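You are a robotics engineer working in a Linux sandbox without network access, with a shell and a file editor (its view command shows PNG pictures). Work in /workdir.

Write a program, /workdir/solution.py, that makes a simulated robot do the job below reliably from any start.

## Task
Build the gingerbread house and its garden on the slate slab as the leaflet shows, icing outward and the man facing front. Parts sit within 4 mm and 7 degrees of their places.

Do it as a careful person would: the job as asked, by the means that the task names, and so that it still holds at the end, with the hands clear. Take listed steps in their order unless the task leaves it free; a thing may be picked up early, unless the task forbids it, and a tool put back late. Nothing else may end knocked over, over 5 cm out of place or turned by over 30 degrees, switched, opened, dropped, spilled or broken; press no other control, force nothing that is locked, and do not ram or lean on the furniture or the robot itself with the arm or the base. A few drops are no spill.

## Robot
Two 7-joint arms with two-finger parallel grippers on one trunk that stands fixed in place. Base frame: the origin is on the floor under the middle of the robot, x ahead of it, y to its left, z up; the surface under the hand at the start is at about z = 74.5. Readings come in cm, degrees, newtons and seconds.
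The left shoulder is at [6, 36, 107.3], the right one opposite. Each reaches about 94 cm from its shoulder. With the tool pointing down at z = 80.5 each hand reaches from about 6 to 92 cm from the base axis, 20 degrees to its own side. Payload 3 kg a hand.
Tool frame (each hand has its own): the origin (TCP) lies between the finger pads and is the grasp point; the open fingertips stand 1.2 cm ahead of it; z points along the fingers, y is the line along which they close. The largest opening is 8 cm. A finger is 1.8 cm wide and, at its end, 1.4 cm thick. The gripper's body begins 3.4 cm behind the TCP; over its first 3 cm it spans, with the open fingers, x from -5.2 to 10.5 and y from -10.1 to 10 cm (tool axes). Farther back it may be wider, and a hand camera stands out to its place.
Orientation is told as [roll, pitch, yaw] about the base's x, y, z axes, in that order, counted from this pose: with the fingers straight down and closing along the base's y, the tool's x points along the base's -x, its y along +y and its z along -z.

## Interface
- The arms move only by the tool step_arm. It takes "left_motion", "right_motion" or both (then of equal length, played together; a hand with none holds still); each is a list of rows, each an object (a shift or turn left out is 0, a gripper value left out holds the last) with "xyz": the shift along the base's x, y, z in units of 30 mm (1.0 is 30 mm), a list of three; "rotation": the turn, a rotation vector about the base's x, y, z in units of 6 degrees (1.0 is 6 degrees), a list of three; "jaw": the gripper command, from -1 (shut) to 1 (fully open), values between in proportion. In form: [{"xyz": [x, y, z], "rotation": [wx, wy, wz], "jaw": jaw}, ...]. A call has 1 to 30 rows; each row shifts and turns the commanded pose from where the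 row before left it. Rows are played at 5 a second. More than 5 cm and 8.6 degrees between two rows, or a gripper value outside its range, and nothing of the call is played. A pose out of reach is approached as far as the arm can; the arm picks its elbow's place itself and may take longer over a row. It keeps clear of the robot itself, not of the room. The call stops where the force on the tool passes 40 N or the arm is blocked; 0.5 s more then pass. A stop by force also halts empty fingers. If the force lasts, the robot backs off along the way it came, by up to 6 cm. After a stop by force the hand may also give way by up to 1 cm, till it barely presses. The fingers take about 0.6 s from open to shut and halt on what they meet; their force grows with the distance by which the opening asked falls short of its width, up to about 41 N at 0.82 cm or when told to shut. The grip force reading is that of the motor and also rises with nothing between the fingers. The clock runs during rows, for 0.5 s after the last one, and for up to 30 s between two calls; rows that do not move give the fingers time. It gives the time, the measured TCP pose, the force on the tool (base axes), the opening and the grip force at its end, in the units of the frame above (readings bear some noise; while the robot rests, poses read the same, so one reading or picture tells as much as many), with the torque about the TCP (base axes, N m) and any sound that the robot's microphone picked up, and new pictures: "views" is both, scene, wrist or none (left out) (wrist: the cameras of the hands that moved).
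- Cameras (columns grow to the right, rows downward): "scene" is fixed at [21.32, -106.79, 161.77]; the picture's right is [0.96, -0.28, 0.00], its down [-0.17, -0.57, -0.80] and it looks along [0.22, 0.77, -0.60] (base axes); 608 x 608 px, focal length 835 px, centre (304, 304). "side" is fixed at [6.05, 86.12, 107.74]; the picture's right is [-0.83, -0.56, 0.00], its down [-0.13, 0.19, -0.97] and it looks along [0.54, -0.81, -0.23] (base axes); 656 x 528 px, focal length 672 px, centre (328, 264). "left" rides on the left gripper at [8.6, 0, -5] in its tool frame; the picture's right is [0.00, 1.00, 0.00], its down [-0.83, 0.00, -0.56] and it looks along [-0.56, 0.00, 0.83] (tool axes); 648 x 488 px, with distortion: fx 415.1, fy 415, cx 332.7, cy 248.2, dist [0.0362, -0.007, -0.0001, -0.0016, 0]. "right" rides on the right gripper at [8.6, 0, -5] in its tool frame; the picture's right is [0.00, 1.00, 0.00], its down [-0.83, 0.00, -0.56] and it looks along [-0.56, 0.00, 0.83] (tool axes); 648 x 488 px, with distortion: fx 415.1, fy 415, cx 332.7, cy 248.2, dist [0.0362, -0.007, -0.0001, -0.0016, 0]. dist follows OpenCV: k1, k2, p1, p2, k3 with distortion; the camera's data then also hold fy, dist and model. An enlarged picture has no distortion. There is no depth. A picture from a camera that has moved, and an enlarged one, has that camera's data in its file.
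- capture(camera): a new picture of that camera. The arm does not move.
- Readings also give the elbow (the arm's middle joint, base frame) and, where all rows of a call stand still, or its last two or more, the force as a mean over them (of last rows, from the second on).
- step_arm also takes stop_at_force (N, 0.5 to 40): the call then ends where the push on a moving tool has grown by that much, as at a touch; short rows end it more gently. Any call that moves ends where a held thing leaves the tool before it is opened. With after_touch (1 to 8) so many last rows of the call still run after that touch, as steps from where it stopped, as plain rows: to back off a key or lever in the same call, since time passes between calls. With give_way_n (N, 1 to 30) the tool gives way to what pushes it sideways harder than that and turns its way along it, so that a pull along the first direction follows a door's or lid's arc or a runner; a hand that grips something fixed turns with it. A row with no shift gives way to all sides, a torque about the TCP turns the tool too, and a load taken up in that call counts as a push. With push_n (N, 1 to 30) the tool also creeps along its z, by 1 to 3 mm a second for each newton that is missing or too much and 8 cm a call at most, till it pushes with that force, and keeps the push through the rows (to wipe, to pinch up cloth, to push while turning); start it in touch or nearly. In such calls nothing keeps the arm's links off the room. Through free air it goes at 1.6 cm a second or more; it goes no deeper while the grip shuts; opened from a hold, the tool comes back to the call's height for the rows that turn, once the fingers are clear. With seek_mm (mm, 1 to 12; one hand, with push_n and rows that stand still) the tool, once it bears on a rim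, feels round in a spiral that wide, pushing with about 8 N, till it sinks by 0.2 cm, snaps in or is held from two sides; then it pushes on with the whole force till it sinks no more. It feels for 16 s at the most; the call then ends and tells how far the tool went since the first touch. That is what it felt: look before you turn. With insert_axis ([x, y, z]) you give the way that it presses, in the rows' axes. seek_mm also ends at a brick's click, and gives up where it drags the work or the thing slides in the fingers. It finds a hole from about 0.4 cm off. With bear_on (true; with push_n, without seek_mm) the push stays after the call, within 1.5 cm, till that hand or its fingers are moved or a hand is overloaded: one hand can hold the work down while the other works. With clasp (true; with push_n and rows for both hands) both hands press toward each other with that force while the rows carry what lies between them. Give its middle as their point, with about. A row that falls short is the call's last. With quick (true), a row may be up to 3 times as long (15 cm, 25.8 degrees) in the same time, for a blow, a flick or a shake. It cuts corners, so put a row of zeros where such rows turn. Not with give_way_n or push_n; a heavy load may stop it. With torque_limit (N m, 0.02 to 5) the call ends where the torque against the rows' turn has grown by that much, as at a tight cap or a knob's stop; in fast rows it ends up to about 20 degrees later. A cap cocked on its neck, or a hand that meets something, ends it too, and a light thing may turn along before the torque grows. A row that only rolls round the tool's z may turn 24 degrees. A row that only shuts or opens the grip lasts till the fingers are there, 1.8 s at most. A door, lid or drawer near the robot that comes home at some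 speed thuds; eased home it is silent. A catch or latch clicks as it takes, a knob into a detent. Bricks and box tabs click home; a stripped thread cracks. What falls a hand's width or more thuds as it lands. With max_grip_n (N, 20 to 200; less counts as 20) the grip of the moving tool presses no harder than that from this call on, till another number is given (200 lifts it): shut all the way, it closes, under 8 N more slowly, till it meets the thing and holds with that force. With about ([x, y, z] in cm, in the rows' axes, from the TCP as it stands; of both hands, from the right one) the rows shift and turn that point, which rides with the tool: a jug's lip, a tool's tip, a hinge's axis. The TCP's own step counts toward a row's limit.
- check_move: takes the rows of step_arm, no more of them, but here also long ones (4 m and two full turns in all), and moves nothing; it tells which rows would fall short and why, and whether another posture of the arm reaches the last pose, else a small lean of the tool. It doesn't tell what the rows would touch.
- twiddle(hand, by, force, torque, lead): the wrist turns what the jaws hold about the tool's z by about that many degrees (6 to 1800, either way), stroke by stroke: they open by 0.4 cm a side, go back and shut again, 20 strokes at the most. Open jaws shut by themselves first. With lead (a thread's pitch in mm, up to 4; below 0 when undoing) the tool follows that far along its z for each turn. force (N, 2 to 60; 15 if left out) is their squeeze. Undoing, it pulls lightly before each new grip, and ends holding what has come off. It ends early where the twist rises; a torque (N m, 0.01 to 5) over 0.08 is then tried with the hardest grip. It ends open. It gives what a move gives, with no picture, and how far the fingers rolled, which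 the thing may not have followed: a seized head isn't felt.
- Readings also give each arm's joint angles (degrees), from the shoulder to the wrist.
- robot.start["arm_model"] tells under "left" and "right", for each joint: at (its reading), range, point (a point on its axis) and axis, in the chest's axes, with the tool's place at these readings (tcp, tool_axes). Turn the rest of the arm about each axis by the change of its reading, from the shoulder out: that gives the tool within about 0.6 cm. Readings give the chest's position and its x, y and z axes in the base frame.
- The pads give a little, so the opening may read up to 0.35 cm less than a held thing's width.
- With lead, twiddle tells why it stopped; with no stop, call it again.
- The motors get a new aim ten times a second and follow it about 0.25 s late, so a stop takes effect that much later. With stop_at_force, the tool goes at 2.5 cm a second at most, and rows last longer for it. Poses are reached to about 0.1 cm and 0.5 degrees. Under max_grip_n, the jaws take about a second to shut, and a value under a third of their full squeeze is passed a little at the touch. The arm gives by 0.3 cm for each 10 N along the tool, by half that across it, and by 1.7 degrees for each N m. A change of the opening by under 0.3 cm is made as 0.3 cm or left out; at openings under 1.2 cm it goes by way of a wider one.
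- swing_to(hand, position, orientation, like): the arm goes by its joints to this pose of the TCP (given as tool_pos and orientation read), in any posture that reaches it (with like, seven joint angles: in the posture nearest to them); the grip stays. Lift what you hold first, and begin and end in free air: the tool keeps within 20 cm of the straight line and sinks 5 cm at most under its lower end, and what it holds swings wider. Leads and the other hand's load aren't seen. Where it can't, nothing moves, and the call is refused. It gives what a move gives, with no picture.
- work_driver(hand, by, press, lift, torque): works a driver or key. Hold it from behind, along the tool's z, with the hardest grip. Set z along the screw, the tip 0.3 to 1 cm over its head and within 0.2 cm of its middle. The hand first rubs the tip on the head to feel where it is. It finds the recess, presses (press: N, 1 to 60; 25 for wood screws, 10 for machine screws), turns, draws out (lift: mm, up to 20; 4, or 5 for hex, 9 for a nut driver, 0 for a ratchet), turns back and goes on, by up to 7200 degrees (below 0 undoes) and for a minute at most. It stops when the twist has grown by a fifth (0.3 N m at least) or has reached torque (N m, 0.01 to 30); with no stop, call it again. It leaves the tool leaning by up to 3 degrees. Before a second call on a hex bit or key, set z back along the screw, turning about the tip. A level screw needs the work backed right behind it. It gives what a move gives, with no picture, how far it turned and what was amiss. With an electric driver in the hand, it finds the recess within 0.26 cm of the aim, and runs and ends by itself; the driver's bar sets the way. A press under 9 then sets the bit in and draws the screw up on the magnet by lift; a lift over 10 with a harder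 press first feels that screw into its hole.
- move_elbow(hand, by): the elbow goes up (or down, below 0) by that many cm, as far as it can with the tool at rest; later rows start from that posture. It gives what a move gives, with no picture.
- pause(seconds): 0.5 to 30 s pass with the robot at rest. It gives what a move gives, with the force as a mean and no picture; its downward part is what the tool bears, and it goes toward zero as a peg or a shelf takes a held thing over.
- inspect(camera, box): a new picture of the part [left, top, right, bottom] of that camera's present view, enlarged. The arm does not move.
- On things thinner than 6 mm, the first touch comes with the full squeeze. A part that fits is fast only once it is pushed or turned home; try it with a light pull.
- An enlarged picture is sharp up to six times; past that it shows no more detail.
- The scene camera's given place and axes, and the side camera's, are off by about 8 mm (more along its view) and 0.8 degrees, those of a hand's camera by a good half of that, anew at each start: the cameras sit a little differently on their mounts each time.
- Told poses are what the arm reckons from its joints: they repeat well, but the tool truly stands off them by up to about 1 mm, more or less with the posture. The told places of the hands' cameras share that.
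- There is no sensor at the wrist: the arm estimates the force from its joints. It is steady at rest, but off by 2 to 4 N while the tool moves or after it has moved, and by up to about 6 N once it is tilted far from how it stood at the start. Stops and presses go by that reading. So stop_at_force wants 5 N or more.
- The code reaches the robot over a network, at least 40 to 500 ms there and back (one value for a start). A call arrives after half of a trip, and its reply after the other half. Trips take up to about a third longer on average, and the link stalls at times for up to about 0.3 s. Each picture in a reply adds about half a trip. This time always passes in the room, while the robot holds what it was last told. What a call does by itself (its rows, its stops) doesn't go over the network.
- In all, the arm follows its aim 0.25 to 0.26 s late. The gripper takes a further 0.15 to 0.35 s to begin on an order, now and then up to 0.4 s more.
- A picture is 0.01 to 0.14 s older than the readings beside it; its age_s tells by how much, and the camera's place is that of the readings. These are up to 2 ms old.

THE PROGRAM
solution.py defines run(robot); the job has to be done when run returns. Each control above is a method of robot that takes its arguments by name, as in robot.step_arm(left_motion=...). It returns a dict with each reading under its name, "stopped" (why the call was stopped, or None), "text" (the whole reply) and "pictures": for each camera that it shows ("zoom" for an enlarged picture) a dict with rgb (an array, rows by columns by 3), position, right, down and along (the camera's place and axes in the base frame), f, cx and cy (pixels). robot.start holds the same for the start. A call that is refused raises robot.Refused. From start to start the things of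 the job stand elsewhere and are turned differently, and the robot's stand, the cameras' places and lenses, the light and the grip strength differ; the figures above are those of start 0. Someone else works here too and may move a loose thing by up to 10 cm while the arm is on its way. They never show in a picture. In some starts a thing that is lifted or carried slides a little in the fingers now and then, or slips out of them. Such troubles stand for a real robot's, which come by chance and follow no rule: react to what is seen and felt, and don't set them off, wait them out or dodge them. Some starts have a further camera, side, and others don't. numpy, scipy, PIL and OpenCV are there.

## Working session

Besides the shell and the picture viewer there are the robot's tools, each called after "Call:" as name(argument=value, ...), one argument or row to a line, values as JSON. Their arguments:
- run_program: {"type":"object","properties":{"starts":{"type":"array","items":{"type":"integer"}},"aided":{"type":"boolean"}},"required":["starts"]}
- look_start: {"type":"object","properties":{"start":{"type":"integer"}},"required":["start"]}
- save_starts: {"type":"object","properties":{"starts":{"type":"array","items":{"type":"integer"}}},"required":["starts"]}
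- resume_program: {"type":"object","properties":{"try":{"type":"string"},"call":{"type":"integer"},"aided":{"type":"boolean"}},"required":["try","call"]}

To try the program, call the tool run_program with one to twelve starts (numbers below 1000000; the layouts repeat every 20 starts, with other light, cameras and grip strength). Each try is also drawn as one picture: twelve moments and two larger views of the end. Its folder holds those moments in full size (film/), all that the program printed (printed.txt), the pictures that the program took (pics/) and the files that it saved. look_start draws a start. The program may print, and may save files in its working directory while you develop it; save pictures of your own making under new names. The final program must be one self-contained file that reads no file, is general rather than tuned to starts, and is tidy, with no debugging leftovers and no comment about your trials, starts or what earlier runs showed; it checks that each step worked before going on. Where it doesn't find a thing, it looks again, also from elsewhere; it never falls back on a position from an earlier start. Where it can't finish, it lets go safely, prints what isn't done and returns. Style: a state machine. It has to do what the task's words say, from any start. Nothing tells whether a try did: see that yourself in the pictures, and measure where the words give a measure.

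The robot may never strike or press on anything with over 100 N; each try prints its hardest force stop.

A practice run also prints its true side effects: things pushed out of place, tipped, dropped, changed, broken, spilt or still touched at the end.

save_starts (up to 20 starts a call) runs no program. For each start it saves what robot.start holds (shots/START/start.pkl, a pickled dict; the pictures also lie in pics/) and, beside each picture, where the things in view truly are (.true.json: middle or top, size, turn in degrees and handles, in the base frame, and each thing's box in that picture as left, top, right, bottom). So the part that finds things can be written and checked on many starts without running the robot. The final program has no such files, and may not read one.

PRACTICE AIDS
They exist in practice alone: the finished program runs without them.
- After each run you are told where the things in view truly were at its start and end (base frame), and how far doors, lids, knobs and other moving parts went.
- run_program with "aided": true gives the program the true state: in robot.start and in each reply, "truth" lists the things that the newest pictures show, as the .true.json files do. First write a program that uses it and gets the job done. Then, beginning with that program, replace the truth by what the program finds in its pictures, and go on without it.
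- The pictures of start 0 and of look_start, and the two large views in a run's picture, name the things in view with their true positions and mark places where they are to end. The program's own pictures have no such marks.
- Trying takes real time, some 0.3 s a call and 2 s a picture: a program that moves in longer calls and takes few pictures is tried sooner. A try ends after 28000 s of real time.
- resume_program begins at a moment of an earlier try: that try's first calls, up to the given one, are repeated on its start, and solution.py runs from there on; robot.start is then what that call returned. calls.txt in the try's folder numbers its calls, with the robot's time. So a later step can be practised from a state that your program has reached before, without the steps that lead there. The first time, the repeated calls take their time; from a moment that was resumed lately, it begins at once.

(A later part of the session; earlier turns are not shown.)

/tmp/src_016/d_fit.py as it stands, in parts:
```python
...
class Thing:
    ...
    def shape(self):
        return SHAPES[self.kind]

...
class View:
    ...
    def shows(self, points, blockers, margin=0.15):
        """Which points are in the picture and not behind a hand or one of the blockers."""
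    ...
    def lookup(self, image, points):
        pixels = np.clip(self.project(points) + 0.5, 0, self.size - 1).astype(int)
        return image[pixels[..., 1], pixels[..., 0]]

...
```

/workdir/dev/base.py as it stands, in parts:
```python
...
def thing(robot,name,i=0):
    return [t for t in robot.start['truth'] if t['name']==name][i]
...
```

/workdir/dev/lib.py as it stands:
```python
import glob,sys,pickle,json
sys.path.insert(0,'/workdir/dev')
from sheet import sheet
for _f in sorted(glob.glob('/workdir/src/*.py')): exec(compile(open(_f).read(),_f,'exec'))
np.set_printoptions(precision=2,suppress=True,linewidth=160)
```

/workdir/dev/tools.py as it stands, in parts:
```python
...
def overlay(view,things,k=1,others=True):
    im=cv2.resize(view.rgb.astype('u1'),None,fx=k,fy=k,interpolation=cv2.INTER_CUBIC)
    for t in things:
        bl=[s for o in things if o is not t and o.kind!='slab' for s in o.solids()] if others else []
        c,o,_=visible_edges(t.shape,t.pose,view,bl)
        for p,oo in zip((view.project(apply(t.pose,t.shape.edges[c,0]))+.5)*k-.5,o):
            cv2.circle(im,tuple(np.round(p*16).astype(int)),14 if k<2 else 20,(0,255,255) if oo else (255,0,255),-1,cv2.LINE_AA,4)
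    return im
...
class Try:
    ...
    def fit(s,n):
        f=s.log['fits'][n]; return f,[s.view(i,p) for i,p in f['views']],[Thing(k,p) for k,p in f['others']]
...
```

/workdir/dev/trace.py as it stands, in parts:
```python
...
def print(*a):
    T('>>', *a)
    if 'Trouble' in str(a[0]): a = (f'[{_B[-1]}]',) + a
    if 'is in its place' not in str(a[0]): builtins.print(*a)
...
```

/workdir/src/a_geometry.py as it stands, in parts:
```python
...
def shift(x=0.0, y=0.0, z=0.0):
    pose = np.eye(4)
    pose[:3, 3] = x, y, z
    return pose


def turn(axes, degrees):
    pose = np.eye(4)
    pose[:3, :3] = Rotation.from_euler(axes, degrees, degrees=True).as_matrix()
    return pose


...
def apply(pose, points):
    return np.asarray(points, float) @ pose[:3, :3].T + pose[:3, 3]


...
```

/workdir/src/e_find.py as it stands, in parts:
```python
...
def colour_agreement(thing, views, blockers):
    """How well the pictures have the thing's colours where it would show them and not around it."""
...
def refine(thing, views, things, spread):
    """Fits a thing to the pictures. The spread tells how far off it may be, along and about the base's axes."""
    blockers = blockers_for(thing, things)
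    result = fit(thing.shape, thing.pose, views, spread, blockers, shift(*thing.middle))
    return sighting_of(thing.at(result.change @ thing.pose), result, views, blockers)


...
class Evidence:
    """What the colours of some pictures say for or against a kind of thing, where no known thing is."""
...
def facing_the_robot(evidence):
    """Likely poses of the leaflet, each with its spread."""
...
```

Call:
run_program(
  starts=[0,1,2,3,4,5,6,7,8,9,10,11],
  aided=true,
)

```text
start 0: the program ran to its end; ended at 14 s after 7 calls; force stops 0; side effects: none; picture: runs/019_start0/film.png
truly, at the start (base frame, cm): slate slab middle [49.8, 3.9, 75.6], turned -84.0 degrees; gingerbread wall middle [42.1, 32.5, 78.3], turned -86.0 degrees; gingerbread door gable middle [56.5, 33.4, 80.9], turned -86.0 degrees; short biscuit tree middle [41.3, 43.9, 78.3], turned -86.0 degrees; tall biscuit tree middle [55.8, 44.9, 79.3], turned -86.0 degrees; gingerbread roof middle [45.2, -22.4, 76.4], turned -87.0 degrees; gingerbread wall middle [49.0, 32.9, 78.3], turned -86.0 degrees; gingerbread plain gable middle [64.5, 33.9, 80.9], turned -86.0 degrees; short biscuit tree middle [48.3, 44.4, 78.3], turned -86.0 degrees; tall biscuit tree middle [63.8, 45.4, 79.3], turned -86.0 degrees; gingerbread roof middle [40.6, -38.4, 76.4], turned 147.0 degrees; gingerbread man middle [63.2, -21.9, 78.6], turned -87.0 degrees; chocolate biscuit fence middle [63.7, -31.9, 77.0], turned -87.0 degrees; candy stick middle [57.0, -27.3, 76.6], turned 4.0 degrees; first biscuit board middle [53.3, 37.2, 75.3], turned -86.0 degrees; gingerbread leaflet middle [85.9, 0.6, 87.8], turned -85.0 degrees
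truly, at the end (base frame, cm): slate slab middle [49.8, 3.9, 75.6], turned -84.0 degrees; gingerbread wall middle [42.1, 32.5, 78.3], turned -86.0 degrees; gingerbread door gable middle [56.5, 33.4, 80.9], turned -86.0 degrees; short biscuit tree middle [41.3, 43.9, 78.3], turned -86.0 degrees; tall biscuit tree middle [55.8, 44.9, 79.3], turned -86.0 degrees; gingerbread roof middle [45.2, -22.4, 76.4], turned -87.0 degrees; gingerbread wall middle [49.0, 32.9, 78.3], turned -86.0 degrees; gingerbread plain gable middle [64.5, 33.9, 80.9], turned -86.0 degrees; short biscuit tree middle [48.3, 44.4, 78.3], turned -86.0 degrees; tall biscuit tree middle [63.8, 45.4, 79.3], turned -86.0 degrees; gingerbread roof middle [40.6, -38.4, 76.4], turned 147.0 degrees; gingerbread man middle [63.2, -21.9, 78.6], turned -87.0 degrees; chocolate biscuit fence middle [63.7, -31.9, 77.0], turned -87.0 degrees; candy stick middle [57.0, -27.3, 76.6], turned 4.0 degrees; second biscuit board middle [52.5, -28.5, 75.4], turned -87.0 degrees
leaflet zone [86.78  1.57 88.2 ] 0.0

start 1: the program ran to its end; ended at 8 s after 6 calls; force stops 0; side effects: none; picture: runs/019_start1/film.png
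truly, at the start (base frame, cm): slate slab middle [56.6, -12.1, 75.6], turned -99.0 degrees; gingerbread wall middle [43.3, 15.8, 78.3], turned -90.0 degrees; gingerbread door gable middle [57.8, 15.8, 80.9], turned -90.0 degrees; short biscuit tree middle [43.3, 27.3, 78.3], turned -90.0 degrees; tall biscuit tree middle [57.8, 27.3, 79.3], turned -90.0 degrees; gingerbread roof middle [50.0, -37.0, 76.4], turned -90.0 degrees; gingerbread wall middle [50.3, 15.8, 78.3], turned -90.0 degrees; gingerbread plain gable middle [65.8, 15.8, 80.9], turned -90.0 degrees; short biscuit tree middle [50.3, 27.3, 78.3], turned -90.0 degrees; tall biscuit tree middle [65.8, 27.3, 79.3], turned -90.0 degrees; gingerbread roof middle [46.5, -53.1, 76.4], turned 77.0 degrees; gingerbread man middle [68.0, -37.5, 78.6], turned -90.0 degrees; chocolate biscuit fence middle [68.0, -47.5, 77.0], turned -90.0 degrees; candy stick middle [61.5, -42.5, 76.6], turned 1.0 degrees; second biscuit board middle [57.0, -43.5, 75.4], turned -90.0 degrees; first biscuit board middle [54.8, 19.8, 75.3], turned -90.0 degrees
truly, at the end (base frame, cm): slate slab middle [56.6, -12.1, 75.6], turned -99.0 degrees; gingerbread wall middle [43.3, 15.8, 78.3], turned -90.0 degrees; gingerbread door gable middle [57.8, 15.8, 80.9], turned -90.0 degrees; short biscuit tree middle [43.3, 27.3, 78.3], turned -90.0 degrees; tall biscuit tree middle [57.8, 27.3, 79.3], turned -90.0 degrees; gingerbread roof middle [50.0, -37.0, 76.4], turned -90.0 degrees; gingerbread wall middle [50.3, 15.8, 78.3], turned -90.0 degrees; gingerbread plain gable middle [65.8, 15.8, 80.9], turned -90.0 degrees; short biscuit tree middle [50.3, 27.3, 78.3], turned -90.0 degrees; tall biscuit tree middle [65.8, 27.3, 79.3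], turned -90.0 degrees; gingerbread roof middle [46.5, -53.1, 76.4], turned 77.0 degrees; gingerbread man middle [68.0, -37.5, 78.6], turned -90.0 degrees; chocolate biscuit fence middle [68.0, -47.5, 77.0], turned -90.0 degrees; candy stick middle [61.5, -42.5, 76.6], turned 1.0 degrees; first biscuit board middle [54.8, 19.8, 75.3], turned -90.0 degrees; second biscuit board middle [57.0, -43.5, 75.4], turned -90.0 degrees
leaflet [ 93.09 -20.42  87.74] -1.485129065664223

start 2: the program ran to its end; ended at 8 s after 6 calls; force stops 0; side effects: none; picture: runs/019_start2/film.png
truly, at the start (base frame, cm): slate slab middle [52.1, -7.5, 75.6], turned -95.0 degrees; gingerbread wall middle [38.9, 22.2, 78.3], turned -86.0 degrees; gingerbread door gable middle [53.4, 23.2, 80.9], turned -86.0 degrees; short biscuit tree middle [38.1, 33.7, 78.3], turned -86.0 degrees; tall biscuit tree middle [52.6, 34.6, 79.3], turned -86.0 degrees; gingerbread roof middle [45.0, -32.0, 76.4], turned -90.0 degrees; gingerbread wall middle [45.9, 22.7, 78.3], turned -86.0 degrees; gingerbread plain gable middle [61.3, 23.7, 80.9], turned -86.0 degrees; short biscuit tree middle [45.1, 34.1, 78.3], turned -86.0 degrees; tall biscuit tree middle [60.6, 35.2, 79.3], turned -86.0 degrees; gingerbread roof middle [37.4, -47.6, 76.4], turned -13.0 degrees; gingerbread man middle [63.0, -32.5, 78.6], turned -90.0 degrees; chocolate biscuit fence middle [63.0, -42.5, 77.0], turned -90.0 degrees; candy stick middle [56.5, -37.5, 76.6], turned 1.0 degrees; first biscuit board middle [50.1, 26.9, 75.3], turned -86.0 degrees; second biscuit board middle [52.0, -38.5, 75.4], turned -90.0 degrees
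truly, at the end (base frame, cm): slate slab middle [52.1, -7.5, 75.6], turned -95.0 degrees; gingerbread wall middle [38.9, 22.2, 78.3], turned -86.0 degrees; gingerbread door gable middle [53.4, 23.2, 80.9], turned -86.0 degrees; short biscuit tree middle [38.1, 33.7, 78.3], turned -86.0 degrees; tall biscuit tree middle [52.6, 34.6, 79.3], turned -86.0 degrees; gingerbread roof middle [45.0, -32.0, 76.4], turned -90.0 degrees; gingerbread wall middle [45.9, 22.7, 78.3], turned -86.0 degrees; gingerbread plain gable middle [61.3, 23.7, 80.9], turned -86.0 degrees; short biscuit tree middle [45.1, 34.1, 78.3], turned -86.0 degrees; tall biscuit tree middle [60.6, 35.2, 79.3], turned -86.0 degrees; gingerbread roof middle [37.4, -47.6, 76.4], turned -13.0 degrees; gingerbread man middle [63.0, -32.5, 78.6], turned -90.0 degrees; chocolate biscuit fence middle [63.0, -42.5, 77.0], turned -90.0 degrees; candy stick middle [56.5, -37.5, 76.6], turned 1.0 degrees; second biscuit board middle [52.0, -38.5, 75.4], turned -90.0 degrees
leaflet zone [89.57 -9.85 88.2 ] 0.0

start 3: the program ran to its end; ended at 9 s after 6 calls; force stops 0; side effects: none; picture: runs/019_start3/film.png
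truly, at the start (base frame, cm): slate slab middle [41.3, -2.1, 75.6], turned -90.0 degrees; gingerbread wall middle [35.9, 27.5, 78.3], turned -93.0 degrees; gingerbread door gable middle [50.4, 26.6, 80.9], turned -93.0 degrees; short biscuit tree middle [36.6, 39.0, 78.3], turned -93.0 degrees; tall biscuit tree middle [51.1, 38.1, 79.3], turned -93.0 degrees; gingerbread roof middle [37.6, -26.2, 76.4], turned -92.0 degrees; gingerbread wall middle [42.9, 27.1, 78.3], turned -93.0 degrees; gingerbread plain gable middle [58.4, 26.1, 80.9], turned -93.0 degrees; short biscuit tree middle [43.6, 38.6, 78.3], turned -93.0 degrees; tall biscuit tree middle [59.1, 37.6, 79.3], turned -93.0 degrees; gingerbread roof middle [40.6, -43.9, 76.4], turned -170.0 degrees; gingerbread man middle [55.6, -27.3, 78.6], turned -92.0 degrees; chocolate biscuit fence middle [55.2, -37.3, 77.0], turned -92.0 degrees; candy stick middle [48.9, -32.0, 76.6], turned 0.0 degrees; first biscuit board middle [47.6, 30.8, 75.3], turned -93.0 degrees; gingerbread leaflet middle [84.4, 0.3, 87.8], turned -94.0 degrees
truly, at the end (base frame, cm): slate slab middle [41.3, -2.1, 75.6], turned -90.0 degrees; gingerbread wall middle [35.9, 27.5, 78.3], turned -93.0 degrees; gingerbread door gable middle [50.4, 26.6, 80.9], turned -93.0 degrees; short biscuit tree middle [36.6, 39.0, 78.3], turned -93.0 degrees; tall biscuit tree middle [51.1, 38.1, 79.3], turned -93.0 degrees; gingerbread roof middle [37.6, -26.2, 76.4], turned -92.0 degrees; gingerbread wall middle [42.9, 27.1, 78.3], turned -93.0 degrees; gingerbread plain gable middle [58.4, 26.1, 80.9], turned -93.0 degrees; short biscuit tree middle [43.6, 38.6, 78.3], turned -93.0 degrees; tall biscuit tree middle [59.1, 37.6, 79.3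], turned -93.0 degrees; gingerbread roof middle [40.6, -43.9, 76.4], turned -170.0 degrees; gingerbread man middle [55.6, -27.3, 78.6], turned -92.0 degrees; chocolate biscuit fence middle [55.2, -37.3, 77.0], turned -92.0 degrees; candy stick middle [48.9, -32.0, 76.6], turned 0.0 degrees; second biscuit board middle [44.4, -32.9, 75.4], turned -92.0 degrees
leaflet zone [78.67 -4.61 88.2 ] 0.0

start 4: the program ran to its end; ended at 12 s after 7 calls; force stops 0; side effects: none; picture: runs/019_start4/film.png
truly, at the start (base frame, cm): slate slab middle [49.4, 8.3, 75.6], turned -93.0 degrees; gingerbread wall middle [35.1, 36.8, 78.3], turned -92.0 degrees; gingerbread door gable middle [49.6, 36.2, 80.9], turned -92.0 degrees; short biscuit tree middle [35.5, 48.2, 78.3], turned -92.0 degrees; tall biscuit tree middle [50.0, 47.7, 79.3], turned -92.0 degrees; gingerbread roof middle [36.8, -15.1, 76.4], turned 103.0 degrees; gingerbread wall middle [42.1, 36.5, 78.3], turned -92.0 degrees; gingerbread plain gable middle [57.6, 35.9, 80.9], turned -92.0 degrees; short biscuit tree middle [42.5, 48.0, 78.3], turned -92.0 degrees; tall biscuit tree middle [58.0, 47.4, 79.3], turned -92.0 degrees; gingerbread roof middle [36.5, -34.5, 76.4], turned 39.0 degrees; gingerbread man middle [58.0, -17.5, 78.6], turned -90.0 degrees; chocolate biscuit fence middle [58.0, -27.5, 77.0], turned -90.0 degrees; candy stick middle [51.5, -22.5, 76.6], turned 1.0 degrees; first biscuit board middle [46.7, 40.3, 75.3], turned -92.0 degrees; second biscuit board middle [47.0, -23.5, 75.4], turned -90.0 degrees
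truly, at the end (base frame, cm): slate slab middle [49.4, 8.3, 75.6], turned -93.0 degrees; gingerbread wall middle [35.1, 36.8, 78.3], turned -92.0 degrees; gingerbread door gable middle [49.6, 36.2, 80.9], turned -92.0 degrees; short biscuit tree middle [35.5, 48.2, 78.3], turned -92.0 degrees; tall biscuit tree middle [50.0, 47.7, 79.3], turned -92.0 degrees; gingerbread roof middle [36.8, -15.1, 76.4], turned 103.0 degrees; gingerbread wall middle [42.1, 36.5, 78.3], turned -92.0 degrees; gingerbread plain gable middle [57.6, 35.9, 80.9], turned -92.0 degrees; short biscuit tree middle [42.5, 48.0, 78.3], turned -92.0 degrees; tall biscuit tree middle [58.0, 47.4, 79.3], turned -92.0 degrees; gingerbread roof middle [36.5, -34.5, 76.4], turned 39.0 degrees; gingerbread man middle [58.0, -17.5, 78.6], turned -90.0 degrees; chocolate biscuit fence middle [58.0, -27.5, 77.0], turned -90.0 degrees; candy stick middle [51.5, -22.5, 76.6], turned 1.0 degrees; second biscuit board middle [47.0, -23.5, 75.4], turned -90.0 degrees; first biscuit board middle [46.7, 40.3, 75.3], turned -92.0 degrees
leaflet zone [87.02  6.02 88.2 ] 0.0

start 5: the program ran to its end; ended at 13 s after 7 calls; force stops 0; side effects: none; picture: runs/019_start5/film.png
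truly, at the start (base frame, cm): slate slab middle [46.1, -5.7, 75.6], turned -88.0 degrees; gingerbread wall middle [35.6, 23.0, 78.3], turned -89.0 degrees; gingerbread door gable middle [50.1, 23.2, 80.9], turned -89.0 degrees; short biscuit tree middle [35.4, 34.5, 78.3], turned -89.0 degrees; tall biscuit tree middle [49.9, 34.7, 79.3], turned -89.0 degrees; gingerbread roof middle [34.0, -30.4, 76.4], turned -177.0 degrees; gingerbread wall middle [42.6, 23.1, 78.3], turned -89.0 degrees; gingerbread plain gable middle [58.1, 23.4, 80.9], turned -89.0 degrees; short biscuit tree middle [42.4, 34.6, 78.3], turned -89.0 degrees; tall biscuit tree middle [57.9, 34.9, 79.3], turned -89.0 degrees; gingerbread roof middle [43.2, -47.1, 76.4], turned 178.0 degrees; gingerbread man middle [58.0, -32.5, 78.6], turned -90.0 degrees; chocolate biscuit fence middle [58.0, -42.5, 77.0], turned -90.0 degrees; candy stick middle [51.5, -37.5, 76.6], turned 0.0 degrees; first biscuit board middle [47.1, 27.2, 75.3], turned -89.0 degrees; gingerbread leaflet middle [84.0, -8.0, 87.8], turned -92.0 degrees
truly, at the end (base frame, cm): slate slab middle [46.1, -5.7, 75.6], turned -88.0 degrees; gingerbread wall middle [35.6, 23.0, 78.3], turned -89.0 degrees; gingerbread door gable middle [50.1, 23.2, 80.9], turned -89.0 degrees; short biscuit tree middle [35.4, 34.5, 78.3], turned -89.0 degrees; tall biscuit tree middle [49.9, 34.7, 79.3], turned -89.0 degrees; gingerbread roof middle [34.0, -30.4, 76.4], turned -177.0 degrees; gingerbread wall middle [42.6, 23.1, 78.3], turned -89.0 degrees; gingerbread plain gable middle [58.1, 23.4, 80.9], turned -89.0 degrees; short biscuit tree middle [42.4, 34.6, 78.3], turned -89.0 degrees; tall biscuit tree middle [57.9, 34.9, 79.3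], turned -89.0 degrees; gingerbread roof middle [43.2, -47.1, 76.4], turned 178.0 degrees; gingerbread man middle [58.0, -32.5, 78.6], turned -90.0 degrees; chocolate biscuit fence middle [58.0, -42.5, 77.0], turned -90.0 degrees; candy stick middle [51.5, -37.5, 76.6], turned 0.0 degrees; first biscuit board middle [47.1, 27.2, 75.3], turned -89.0 degrees; second biscuit board middle [47.0, -38.5, 75.4], turned -90.0 degrees
leaflet zone [83.21 -7.55 88.2 ] 0.0

start 6: the program ran to its end; ended at 13 s after 7 calls; force stops 0; side effects: none; picture: runs/019_start6/film.png
truly, at the start (base frame, cm): slate slab middle [52.5, 4.7, 75.6], turned -90.0 degrees; gingerbread wall middle [39.7, 30.6, 78.3], turned -87.0 degrees; gingerbread door gable middle [54.1, 31.4, 80.9], turned -87.0 degrees; short biscuit tree middle [39.0, 42.1, 78.3], turned -87.0 degrees; tall biscuit tree middle [53.5, 42.9, 79.3], turned -87.0 degrees; gingerbread roof middle [41.0, -22.7, 76.4], turned -135.0 degrees; gingerbread wall middle [46.7, 31.0, 78.3], turned -87.0 degrees; gingerbread plain gable middle [62.1, 31.8, 80.9], turned -87.0 degrees; short biscuit tree middle [46.0, 42.5, 78.3], turned -87.0 degrees; tall biscuit tree middle [61.5, 43.3, 79.3], turned -87.0 degrees; gingerbread roof middle [46.7, -39.3, 76.4], turned 89.0 degrees; gingerbread man middle [63.1, -23.3, 78.6], turned -91.0 degrees; chocolate biscuit fence middle [62.9, -33.3, 77.0], turned -91.0 degrees; candy stick middle [56.5, -28.1, 76.6], turned 0.0 degrees; first biscuit board middle [50.9, 35.2, 75.3], turned -87.0 degrees; second biscuit board middle [52.0, -29.0, 75.4], turned -91.0 degrees
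truly, at the end (base frame, cm): slate slab middle [52.5, 4.7, 75.6], turned -90.0 degrees; gingerbread wall middle [39.7, 30.6, 78.3], turned -87.0 degrees; gingerbread door gable middle [54.1, 31.4, 80.9], turned -87.0 degrees; short biscuit tree middle [39.0, 42.1, 78.3], turned -87.0 degrees; tall biscuit tree middle [53.5, 42.9, 79.3], turned -87.0 degrees; gingerbread roof middle [41.0, -22.7, 76.4], turned -135.0 degrees; gingerbread wall middle [46.7, 31.0, 78.3], turned -87.0 degrees; gingerbread plain gable middle [62.1, 31.8, 80.9], turned -87.0 degrees; short biscuit tree middle [46.0, 42.5, 78.3], turned -87.0 degrees; tall biscuit tree middle [61.5, 43.3, 79.3], turned -87.0 degrees; gingerbread roof middle [46.7, -39.3, 76.4], turned 89.0 degrees; gingerbread man middle [63.1, -23.3, 78.6], turned -91.0 degrees; chocolate biscuit fence middle [62.9, -33.3, 77.0], turned -91.0 degrees; candy stick middle [56.5, -28.1, 76.6], turned 0.0 degrees; first biscuit board middle [50.9, 35.2, 75.3], turned -87.0 degrees
leaflet zone [89.85  2.78 88.2 ] 0.0

start 7: the program ran to its end; ended at 9 s after 6 calls; force stops 0; side effects: none; picture: runs/019_start7/film.png
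truly, at the start (base frame, cm): slate slab middle [38.5, -4.8, 75.6], turned -89.0 degrees; gingerbread wall middle [31.0, 21.2, 78.3], turned -91.0 degrees; gingerbread door gable middle [45.5, 21.0, 80.9], turned -91.0 degrees; short biscuit tree middle [31.1, 32.7, 78.3], turned -91.0 degrees; tall biscuit tree middle [45.6, 32.5, 79.3], turned -91.0 degrees; gingerbread roof middle [27.6, -29.7, 76.4], turned -5.0 degrees; gingerbread wall middle [38.0, 21.1, 78.3], turned -91.0 degrees; gingerbread plain gable middle [53.5, 20.8, 80.9], turned -91.0 degrees; short biscuit tree middle [38.1, 32.6, 78.3], turned -91.0 degrees; tall biscuit tree middle [53.6, 32.3, 79.3], turned -91.0 degrees; gingerbread roof middle [37.7, -44.6, 76.4], turned -28.0 degrees; gingerbread man middle [53.7, -34.4, 78.6], turned -98.0 degrees; chocolate biscuit fence middle [52.3, -44.3, 77.0], turned -98.0 degrees; candy stick middle [46.6, -38.5, 76.6], turned -8.0 degrees; gingerbread leaflet middle [75.4, -7.3, 87.8], turned -87.0 degrees; first biscuit board middle [42.5, 25.0, 75.3], turned -91.0 degrees
truly, at the end (base frame, cm): slate slab middle [38.5, -4.8, 75.6], turned -89.0 degrees; gingerbread wall middle [31.0, 21.2, 78.3], turned -91.0 degrees; gingerbread door gable middle [45.5, 21.0, 80.9], turned -91.0 degrees; short biscuit tree middle [31.1, 32.7, 78.3], turned -91.0 degrees; tall biscuit tree middle [45.6, 32.5, 79.3], turned -91.0 degrees; gingerbread roof middle [27.6, -29.7, 76.4], turned -5.0 degrees; gingerbread wall middle [38.0, 21.1, 78.3], turned -91.0 degrees; gingerbread plain gable middle [53.5, 20.8, 80.9], turned -91.0 degrees; short biscuit tree middle [38.1, 32.6, 78.3], turned -91.0 degrees; tall biscuit tree middle [53.6, 32.3, 79.3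], turned -91.0 degrees; gingerbread roof middle [37.7, -44.6, 76.4], turned -28.0 degrees; gingerbread man middle [53.7, -34.4, 78.6], turned -98.0 degrees; chocolate biscuit fence middle [52.3, -44.3, 77.0], turned -98.0 degrees; candy stick middle [46.6, -38.5, 76.6], turned -8.0 degrees; first biscuit board middle [42.5, 25.0, 75.3], turned -91.0 degrees
leaflet zone [75.86 -7.08 88.2 ] 0.0

start 8: the program ran to its end; ended at 7 s after 6 calls; force stops 0; side effects: none; picture: runs/019_start8/film.png
truly, at the start (base frame, cm): slate slab middle [52.9, -5.1, 75.6], turned -88.0 degrees; gingerbread wall middle [41.9, 21.7, 78.3], turned -92.0 degrees; gingerbread door gable middle [56.4, 21.2, 80.9], turned -92.0 degrees; short biscuit tree middle [42.3, 33.2, 78.3], turned -92.0 degrees; tall biscuit tree middle [56.8, 32.7, 79.3], turned -92.0 degrees; gingerbread roof middle [43.2, -30.9, 76.4], turned -95.0 degrees; gingerbread wall middle [48.9, 21.5, 78.3], turned -92.0 degrees; gingerbread plain gable middle [64.4, 20.9, 80.9], turned -92.0 degrees; short biscuit tree middle [49.3, 33.0, 78.3], turned -92.0 degrees; tall biscuit tree middle [64.8, 32.4, 79.3], turned -92.0 degrees; gingerbread roof middle [42.3, -41.9, 76.4], turned -95.0 degrees; gingerbread man middle [61.1, -33.0, 78.6], turned -95.0 degrees; chocolate biscuit fence middle [60.3, -42.9, 77.0], turned -95.0 degrees; candy stick middle [54.2, -37.4, 76.6], turned -7.0 degrees; gingerbread leaflet middle [86.7, -12.7, 87.8], turned -90.0 degrees; second biscuit board middle [49.6, -38.0, 75.4], turned -95.0 degrees
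truly, at the end (base frame, cm): slate slab middle [52.9, -5.1, 75.6], turned -88.0 degrees; gingerbread wall middle [41.9, 21.7, 78.3], turned -92.0 degrees; gingerbread door gable middle [56.4, 21.2, 80.9], turned -92.0 degrees; short biscuit tree middle [42.3, 33.2, 78.3], turned -92.0 degrees; tall biscuit tree middle [56.8, 32.7, 79.3], turned -92.0 degrees; gingerbread roof middle [43.2, -30.9, 76.4], turned -95.0 degrees; gingerbread wall middle [48.9, 21.5, 78.3], turned -92.0 degrees; gingerbread plain gable middle [64.4, 20.9, 80.9], turned -92.0 degrees; short biscuit tree middle [49.3, 33.0, 78.3], turned -92.0 degrees; tall biscuit tree middle [64.8, 32.4, 79.3], turned -92.0 degrees; gingerbread roof middle [42.3, -41.9, 76.4], turned -95.0 degrees; gingerbread man middle [61.1, -33.0, 78.6], turned -95.0 degrees; chocolate biscuit fence middle [60.3, -42.9, 77.0], turned -95.0 degrees; candy stick middle [54.2, -37.4, 76.6], turned -7.0 degrees; first biscuit board middle [53.5, 25.3, 75.3], turned -92.0 degrees; second biscuit board middle [49.6, -38.0, 75.4], turned -95.0 degrees
leaflet zone [89.84 -7.16 88.2 ] 0.0

start 9: the program ran to its end; ended at 14 s after 7 calls; force stops 0; side effects: none; picture: runs/019_start9/film.png
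truly, at the start (base frame, cm): slate slab middle [51.0, 3.4, 75.6], turned -99.0 degrees; gingerbread wall middle [41.9, 32.3, 78.3], turned -90.0 degrees; gingerbread door gable middle [56.4, 32.4, 80.9], turned -90.0 degrees; short biscuit tree middle [41.8, 43.8, 78.3], turned -90.0 degrees; tall biscuit tree middle [56.3, 43.9, 79.3], turned -90.0 degrees; gingerbread roof middle [40.7, -20.5, 76.4], turned 80.0 degrees; gingerbread wall middle [48.9, 32.3, 78.3], turned -90.0 degrees; gingerbread plain gable middle [64.4, 32.4, 80.9], turned -90.0 degrees; short biscuit tree middle [48.8, 43.8, 78.3], turned -90.0 degrees; tall biscuit tree middle [64.3, 43.9, 79.3], turned -90.0 degrees; gingerbread roof middle [46.5, -39.8, 76.4], turned 104.0 degrees; gingerbread man middle [63.2, -23.2, 78.6], turned -93.0 degrees; chocolate biscuit fence middle [62.7, -33.2, 77.0], turned -93.0 degrees; candy stick middle [56.5, -27.9, 76.6], turned -1.0 degrees; first biscuit board middle [53.4, 36.3, 75.3], turned -90.0 degrees; second biscuit board middle [51.9, -28.7, 75.4], turned -93.0 degrees
truly, at the end (base frame, cm): slate slab middle [51.0, 3.4, 75.6], turned -99.0 degrees; gingerbread wall middle [41.9, 32.3, 78.3], turned -90.0 degrees; gingerbread door gable middle [56.4, 32.4, 80.9], turned -90.0 degrees; short biscuit tree middle [41.8, 43.8, 78.3], turned -90.0 degrees; tall biscuit tree middle [56.3, 43.9, 79.3], turned -90.0 degrees; gingerbread roof middle [40.7, -20.5, 76.4], turned 80.0 degrees; gingerbread wall middle [48.9, 32.3, 78.3], turned -90.0 degrees; gingerbread plain gable middle [64.4, 32.4, 80.9], turned -90.0 degrees; short biscuit tree middle [48.8, 43.8, 78.3], turned -90.0 degrees; tall biscuit tree middle [64.3, 43.9, 79.3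], turned -90.0 degrees; gingerbread roof middle [46.5, -39.8, 76.4], turned 104.0 degrees; gingerbread man middle [63.2, -23.2, 78.6], turned -93.0 degrees; chocolate biscuit fence middle [62.7, -33.2, 77.0], turned -93.0 degrees; candy stick middle [56.5, -27.9, 76.6], turned -1.0 degrees; second biscuit board middle [51.9, -28.7, 75.4], turned -93.0 degrees; first biscuit board middle [53.4, 36.3, 75.3], turned -90.0 degrees
leaflet zone [89.14  0.99 88.2 ] 0.0

start 10: the program ran to its end; ended at 10 s after 6 calls; force stops 0; side effects: none; picture: runs/019_start10/film.png
truly, at the start (base frame, cm): slate slab middle [50.4, -1.8, 75.6], turned -99.0 degrees; gingerbread wall middle [39.2, 25.5, 78.3], turned -86.0 degrees; gingerbread door gable middle [53.6, 26.6, 80.9], turned -86.0 degrees; short biscuit tree middle [38.3, 36.9, 78.3], turned -86.0 degrees; tall biscuit tree middle [52.8, 38.0, 79.3], turned -86.0 degrees; gingerbread roof middle [44.0, -31.7, 76.4], turned -85.0 degrees; gingerbread wall middle [46.1, 26.0, 78.3], turned -86.0 degrees; gingerbread plain gable middle [61.6, 27.2, 80.9], turned -86.0 degrees; short biscuit tree middle [45.3, 37.5, 78.3], turned -86.0 degrees; tall biscuit tree middle [60.7, 38.6, 79.3], turned -86.0 degrees; gingerbread roof middle [41.6, -44.3, 76.4], turned -178.0 degrees; gingerbread man middle [62.0, -30.7, 78.6], turned -85.0 degrees; chocolate biscuit fence middle [62.8, -40.6, 77.0], turned -85.0 degrees; candy stick middle [55.9, -36.2, 76.6], turned 4.0 degrees; first biscuit board middle [50.3, 30.3, 75.3], turned -86.0 degrees; second biscuit board middle [51.5, -37.6, 75.4], turned -85.0 degrees
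truly, at the end (base frame, cm): slate slab middle [50.4, -1.8, 75.6], turned -99.0 degrees; gingerbread wall middle [39.2, 25.5, 78.3], turned -86.0 degrees; gingerbread door gable middle [53.6, 26.6, 80.9], turned -86.0 degrees; short biscuit tree middle [38.3, 36.9, 78.3], turned -86.0 degrees; tall biscuit tree middle [52.8, 38.0, 79.3], turned -86.0 degrees; gingerbread roof middle [44.0, -31.7, 76.4], turned -85.0 degrees; gingerbread wall middle [46.1, 26.0, 78.3], turned -86.0 degrees; gingerbread plain gable middle [61.6, 27.2, 80.9], turned -86.0 degrees; short biscuit tree middle [45.3, 37.5, 78.3], turned -86.0 degrees; tall biscuit tree middle [60.7, 38.6, 79.3], turned -86.0 degrees; gingerbread roof middle [41.6, -44.3, 76.4], turned -178.0 degrees; gingerbread man middle [62.0, -30.7, 78.6], turned -85.0 degrees; chocolate biscuit fence middle [62.8, -40.6, 77.0], turned -85.0 degrees; candy stick middle [55.9, -36.2, 76.6], turned 4.0 degrees; first biscuit board middle [50.3, 30.3, 75.3], turned -86.0 degrees
leaflet zone [87.65 -3.61 88.2 ] 0.0

start 11: the program ran to its end; ended at 8 s after 6 calls; force stops 0; side effects: none; picture: runs/019_start11/film.png
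truly, at the start (base frame, cm): slate slab middle [56.6, -1.2, 75.6], turned -83.0 degrees; gingerbread wall middle [46.6, 26.6, 78.3], turned -87.0 degrees; gingerbread door gable middle [61.0, 27.3, 80.9], turned -87.0 degrees; short biscuit tree middle [46.1, 38.1, 78.3], turned -87.0 degrees; tall biscuit tree middle [60.5, 38.7, 79.3], turned -87.0 degrees; gingerbread roof middle [52.8, -24.6, 76.4], turned -102.0 degrees; gingerbread wall middle [53.6, 26.9, 78.3], turned -87.0 degrees; gingerbread plain gable middle [69.0, 27.6, 80.9], turned -87.0 degrees; short biscuit tree middle [53.0, 38.4, 78.3], turned -87.0 degrees; tall biscuit tree middle [68.5, 39.1, 79.3], turned -87.0 degrees; gingerbread roof middle [43.2, -40.5, 76.4], turned 175.0 degrees; gingerbread man middle [68.4, -29.0, 78.6], turned -95.0 degrees; chocolate biscuit fence middle [67.5, -38.9, 77.0], turned -95.0 degrees; candy stick middle [61.5, -33.4, 76.6], turned -6.0 degrees; first biscuit board middle [57.9, 31.1, 75.3], turned -87.0 degrees; gingerbread leaflet middle [90.6, -6.2, 87.8], turned -88.0 degrees
truly, at the end (base frame, cm): slate slab middle [56.6, -1.2, 75.6], turned -83.0 degrees; gingerbread wall middle [46.6, 26.6, 78.3], turned -87.0 degrees; gingerbread door gable middle [61.0, 27.3, 80.9], turned -87.0 degrees; short biscuit tree middle [46.1, 38.1, 78.3], turned -87.0 degrees; tall biscuit tree middle [60.5, 38.7, 79.3], turned -87.0 degrees; gingerbread roof middle [52.8, -24.6, 76.4], turned -102.0 degrees; gingerbread wall middle [53.6, 26.9, 78.3], turned -87.0 degrees; gingerbread plain gable middle [69.0, 27.6, 80.9], turned -87.0 degrees; short biscuit tree middle [53.0, 38.4, 78.3], turned -87.0 degrees; tall biscuit tree middle [68.5, 39.1, 79.3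], turned -87.0 degrees; gingerbread roof middle [43.2, -40.5, 76.4], turned 175.0 degrees; gingerbread man middle [68.4, -29.0, 78.6], turned -95.0 degrees; chocolate biscuit fence middle [67.5, -38.9, 77.0], turned -95.0 degrees; candy stick middle [61.5, -33.4, 76.6], turned -6.0 degrees; first biscuit board middle [57.9, 31.1, 75.3], turned -87.0 degrees; second biscuit board middle [56.9, -33.9, 75.4], turned -95.0 degrees
leaflet zone [94.37 -3.13 88.2 ] 0.0
```

```bash
cd /workdir && export PYTHONPATH=dev:$PYTHONPATH && cat runs/019_start{0,2,3}/trace.txt | cut -c1-200; cat > /tmp/lf0.py <<'E'
from tools import *
ims=[]
for i in range(12):
    R=Try(f'019_start{i}' if i!=1 else '019_start[1]') if False else None
E
cat > /tmp/lf0.py <<'E'
from tools import *
class Try2(Try):
    def __init__(s,d):
        s.dir=d; s.log=pickle.load(open(s.dir+'/log.pkl','rb'))
        s.files=[f for f in sorted(glob.glob(s.dir+'/pics/*.png'),key=lambda f:int(f.split('/')[-1].split('_')[0])) if not f.split('/')[-1].startswith('000_')]
        s.files=s.files[len(s.files)-len(s.log['views']):]
if __name__=='__main__':
    ims=[]
    for i in range(12):
        R=Try2(f'/workdir/runs/019_start{i}')
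        f,V,O=R.fit(len(R.log['fits'])-1)
        ims+=[cv2.resize(v.rgb.astype('u1'),None,fx=.45,fy=.45)[::-1,::-1] for v in V]
    while len(ims)%6: ims.append(ims[0]*0)
    cv2.imwrite('/tmp/s.png',np.vstack([np.hstack(ims[i:i+6]) for i in range(0,len(ims),6)])[...,::-1])
E
python3 /tmp/lf0.py
```

```text
find_slab [] call 0 t None real 0
   identify#0 v[0] 1/1 2s slab [49.3  3.6 75.9] up [-0.   -0.02  1.  ]
find_leaflet [] call 3 t 5.5 real 7
   identify#1 v[1, 2] 0/1 1s 
>> leaflet zone [86.78  1.57 88.2 ] 0.0
mounts [array([0., 0., 0., 0., 0., 0.]), array([0., 0., 0., 0., 0., 0.])] casts [array([0.08, 0.07]), array([0.08, 0.07])] slab [ 49.28   3.57  75.9    0.     0.   -84.43]
find_slab [] call 0 t None real 0
   identify#0 v[0] 1/1 2s slab [52.1 -7.9 75.6] up [ 0.01 -0.    1.  ]
find_leaflet [] call 2 t 2.0 real 5
   identify#1 v[1, 2] 0/1 1s 
>> leaflet zone [89.57 -9.85 88.2 ] 0.0
mounts [array([0., 0., 0., 0., 0., 0.]), array([0., 0., 0., 0., 0., 0.])] casts [array([0.08, 0.07]), array([0.08, 0.07])] slab [ 52.07  -7.85  75.9   -0.    -0.   -94.59]
find_slab [] call 0 t None real 0
   identify#0 v[0] 1/1 2s slab [41.2 -2.6 75.3] up [ 0.01 -0.    1.  ]
find_leaflet [] call 2 t 2.0 real 5
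   identify#1 v[1, 2] 0/1 1s 
>> leaflet zone [78.67 -4.61 88.2 ] 0.0
mounts [array([0., 0., 0., 0., 0., 0.]), array([0., 0., 0., 0., 0., 0.])] casts [array([0.08, 0.07]), array([0.08, 0.07])] slab [ 41.17  -2.61  75.9   -0.    -0.   -90.57]
```

View /tmp/s.png

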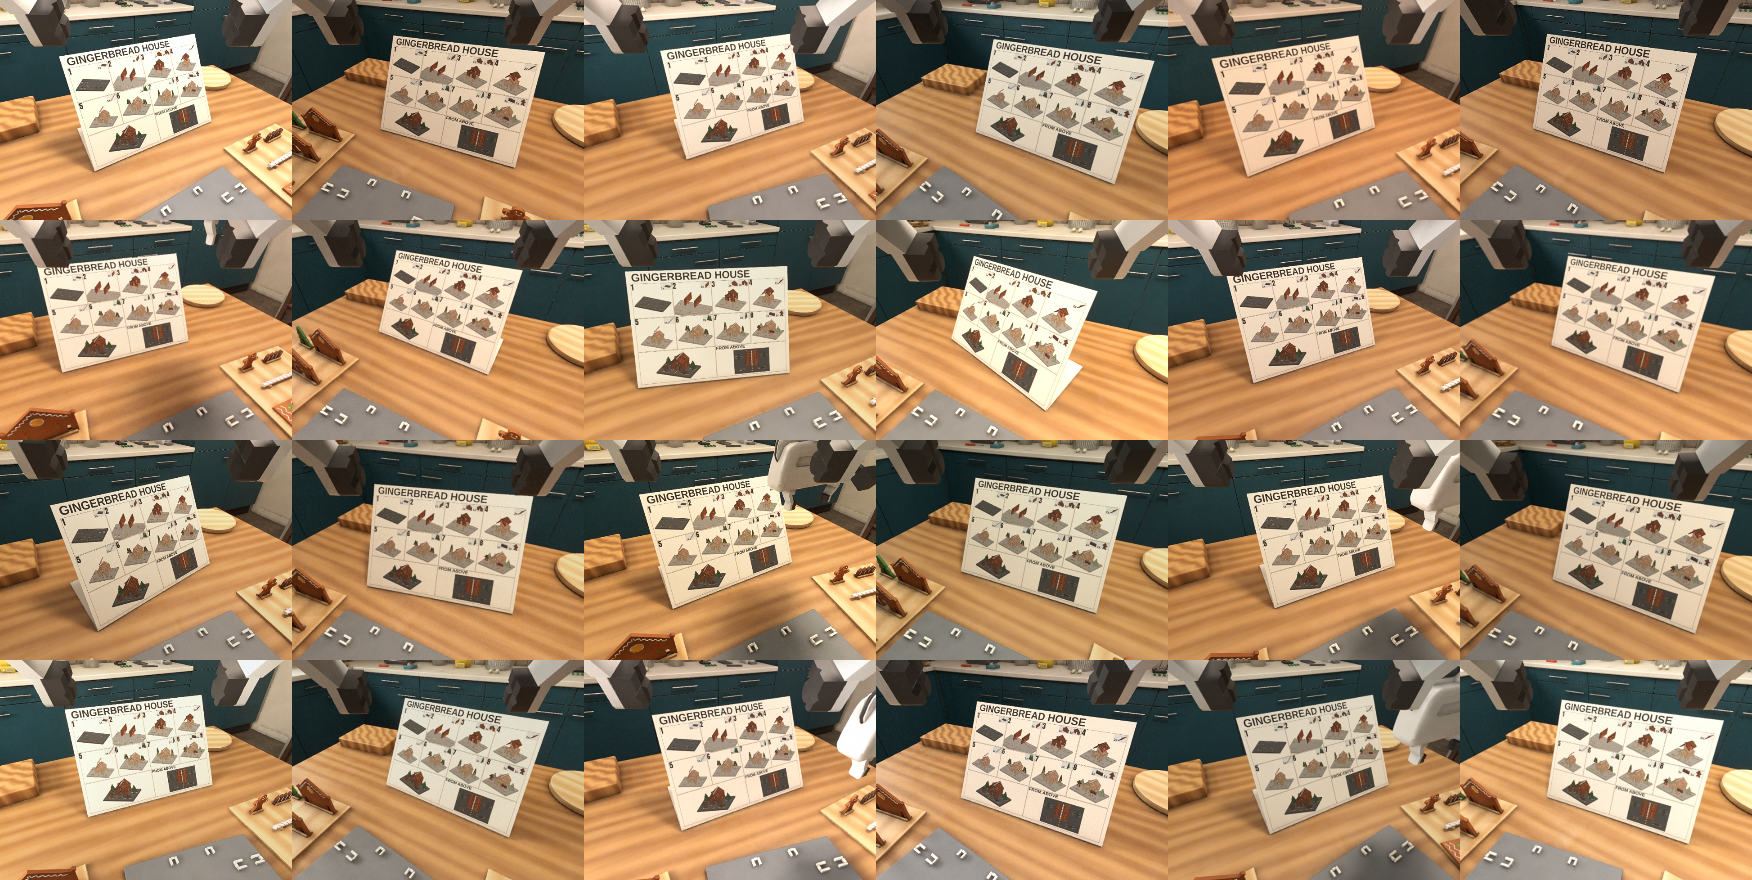

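```bash
cd /workdir && export PYTHONPATH=dev:/tmp:$PYTHONPATH && cat > /tmp/lf1.py <<'E'
from tools import *
from lf0 import Try2
ims=[]
for i in range(12):
    R=Try2(f'/workdir/runs/019_start{i}')
    f,V,O=R.fit(len(R.log['fits'])-1)
    slab=O[0]
    top = slab.shape.spots["grey"]; top = apply(slab.pose, top[top[:, 1, 2] > 0.9, 0])
    for v in V:
        s=v.shows(top,[])
        if s.sum()>5: v.cast=np.median(v.lookup(v.tint,top[s]),axis=0)
    tr=[t for T in R.log['truth'].values() for t in T if 'leaflet' in t['name']][0]
    G=facing_the_robot(Evidence('leaflet',V,O))
    S=[refine(Thing('leaflet',p),V,O,s) for p,s in G]
    true=Thing('leaflet',shift(*tr['centre'][:2],74.5)@turn('z',tr['yaw']+90)@shift(-9.4))
    St=refine(true,V,O,(1,1.2,.05,.1,.1,3))
    pts=apply(true.pose,[(12.6*u,y,26.5*u) for u in np.linspace(.1,.9,9) for y in np.linspace(-19,19,15)])
    print(i,tr['centre'],tr['yaw']+90,tr['size'],[ (np.median(v.lookup(v.tint,pts),0)-v.cast).round(2) for v in V])
    print('    true',round(St.agreement,2),round(colour_agreement(St.thing,V,[]),2),St.thing.middle-true.middle,[(round(s.agreement,2),(s.thing.middle-true.middle)[:2].round(1)) for s in S])
    if i<3: ims+=[overlay(v,[true])[::-1,::-1] for v in V]
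cv2.imwrite('/tmp/s.png',np.vstack([np.hstack(ims[i:i+3]) for i in range(0,6,3)])[...,::-1])
E
python3 /tmp/lf1.py
```

```text
Traceback (most recent call last):
  File "/tmp/lf1.py", line 12, in <module>
    tr=[t for T in R.log['truth'].values() for t in T if 'leaflet' in t['name']][0]
       ~~~~~~~~~~~~~~~~~~~~~~~~~~~~~~~~~~~~~~~~~~~~~~~~~~~~~~~~~~~~~~~~~~~~~~~~~^^^
IndexError: list index out of range
```

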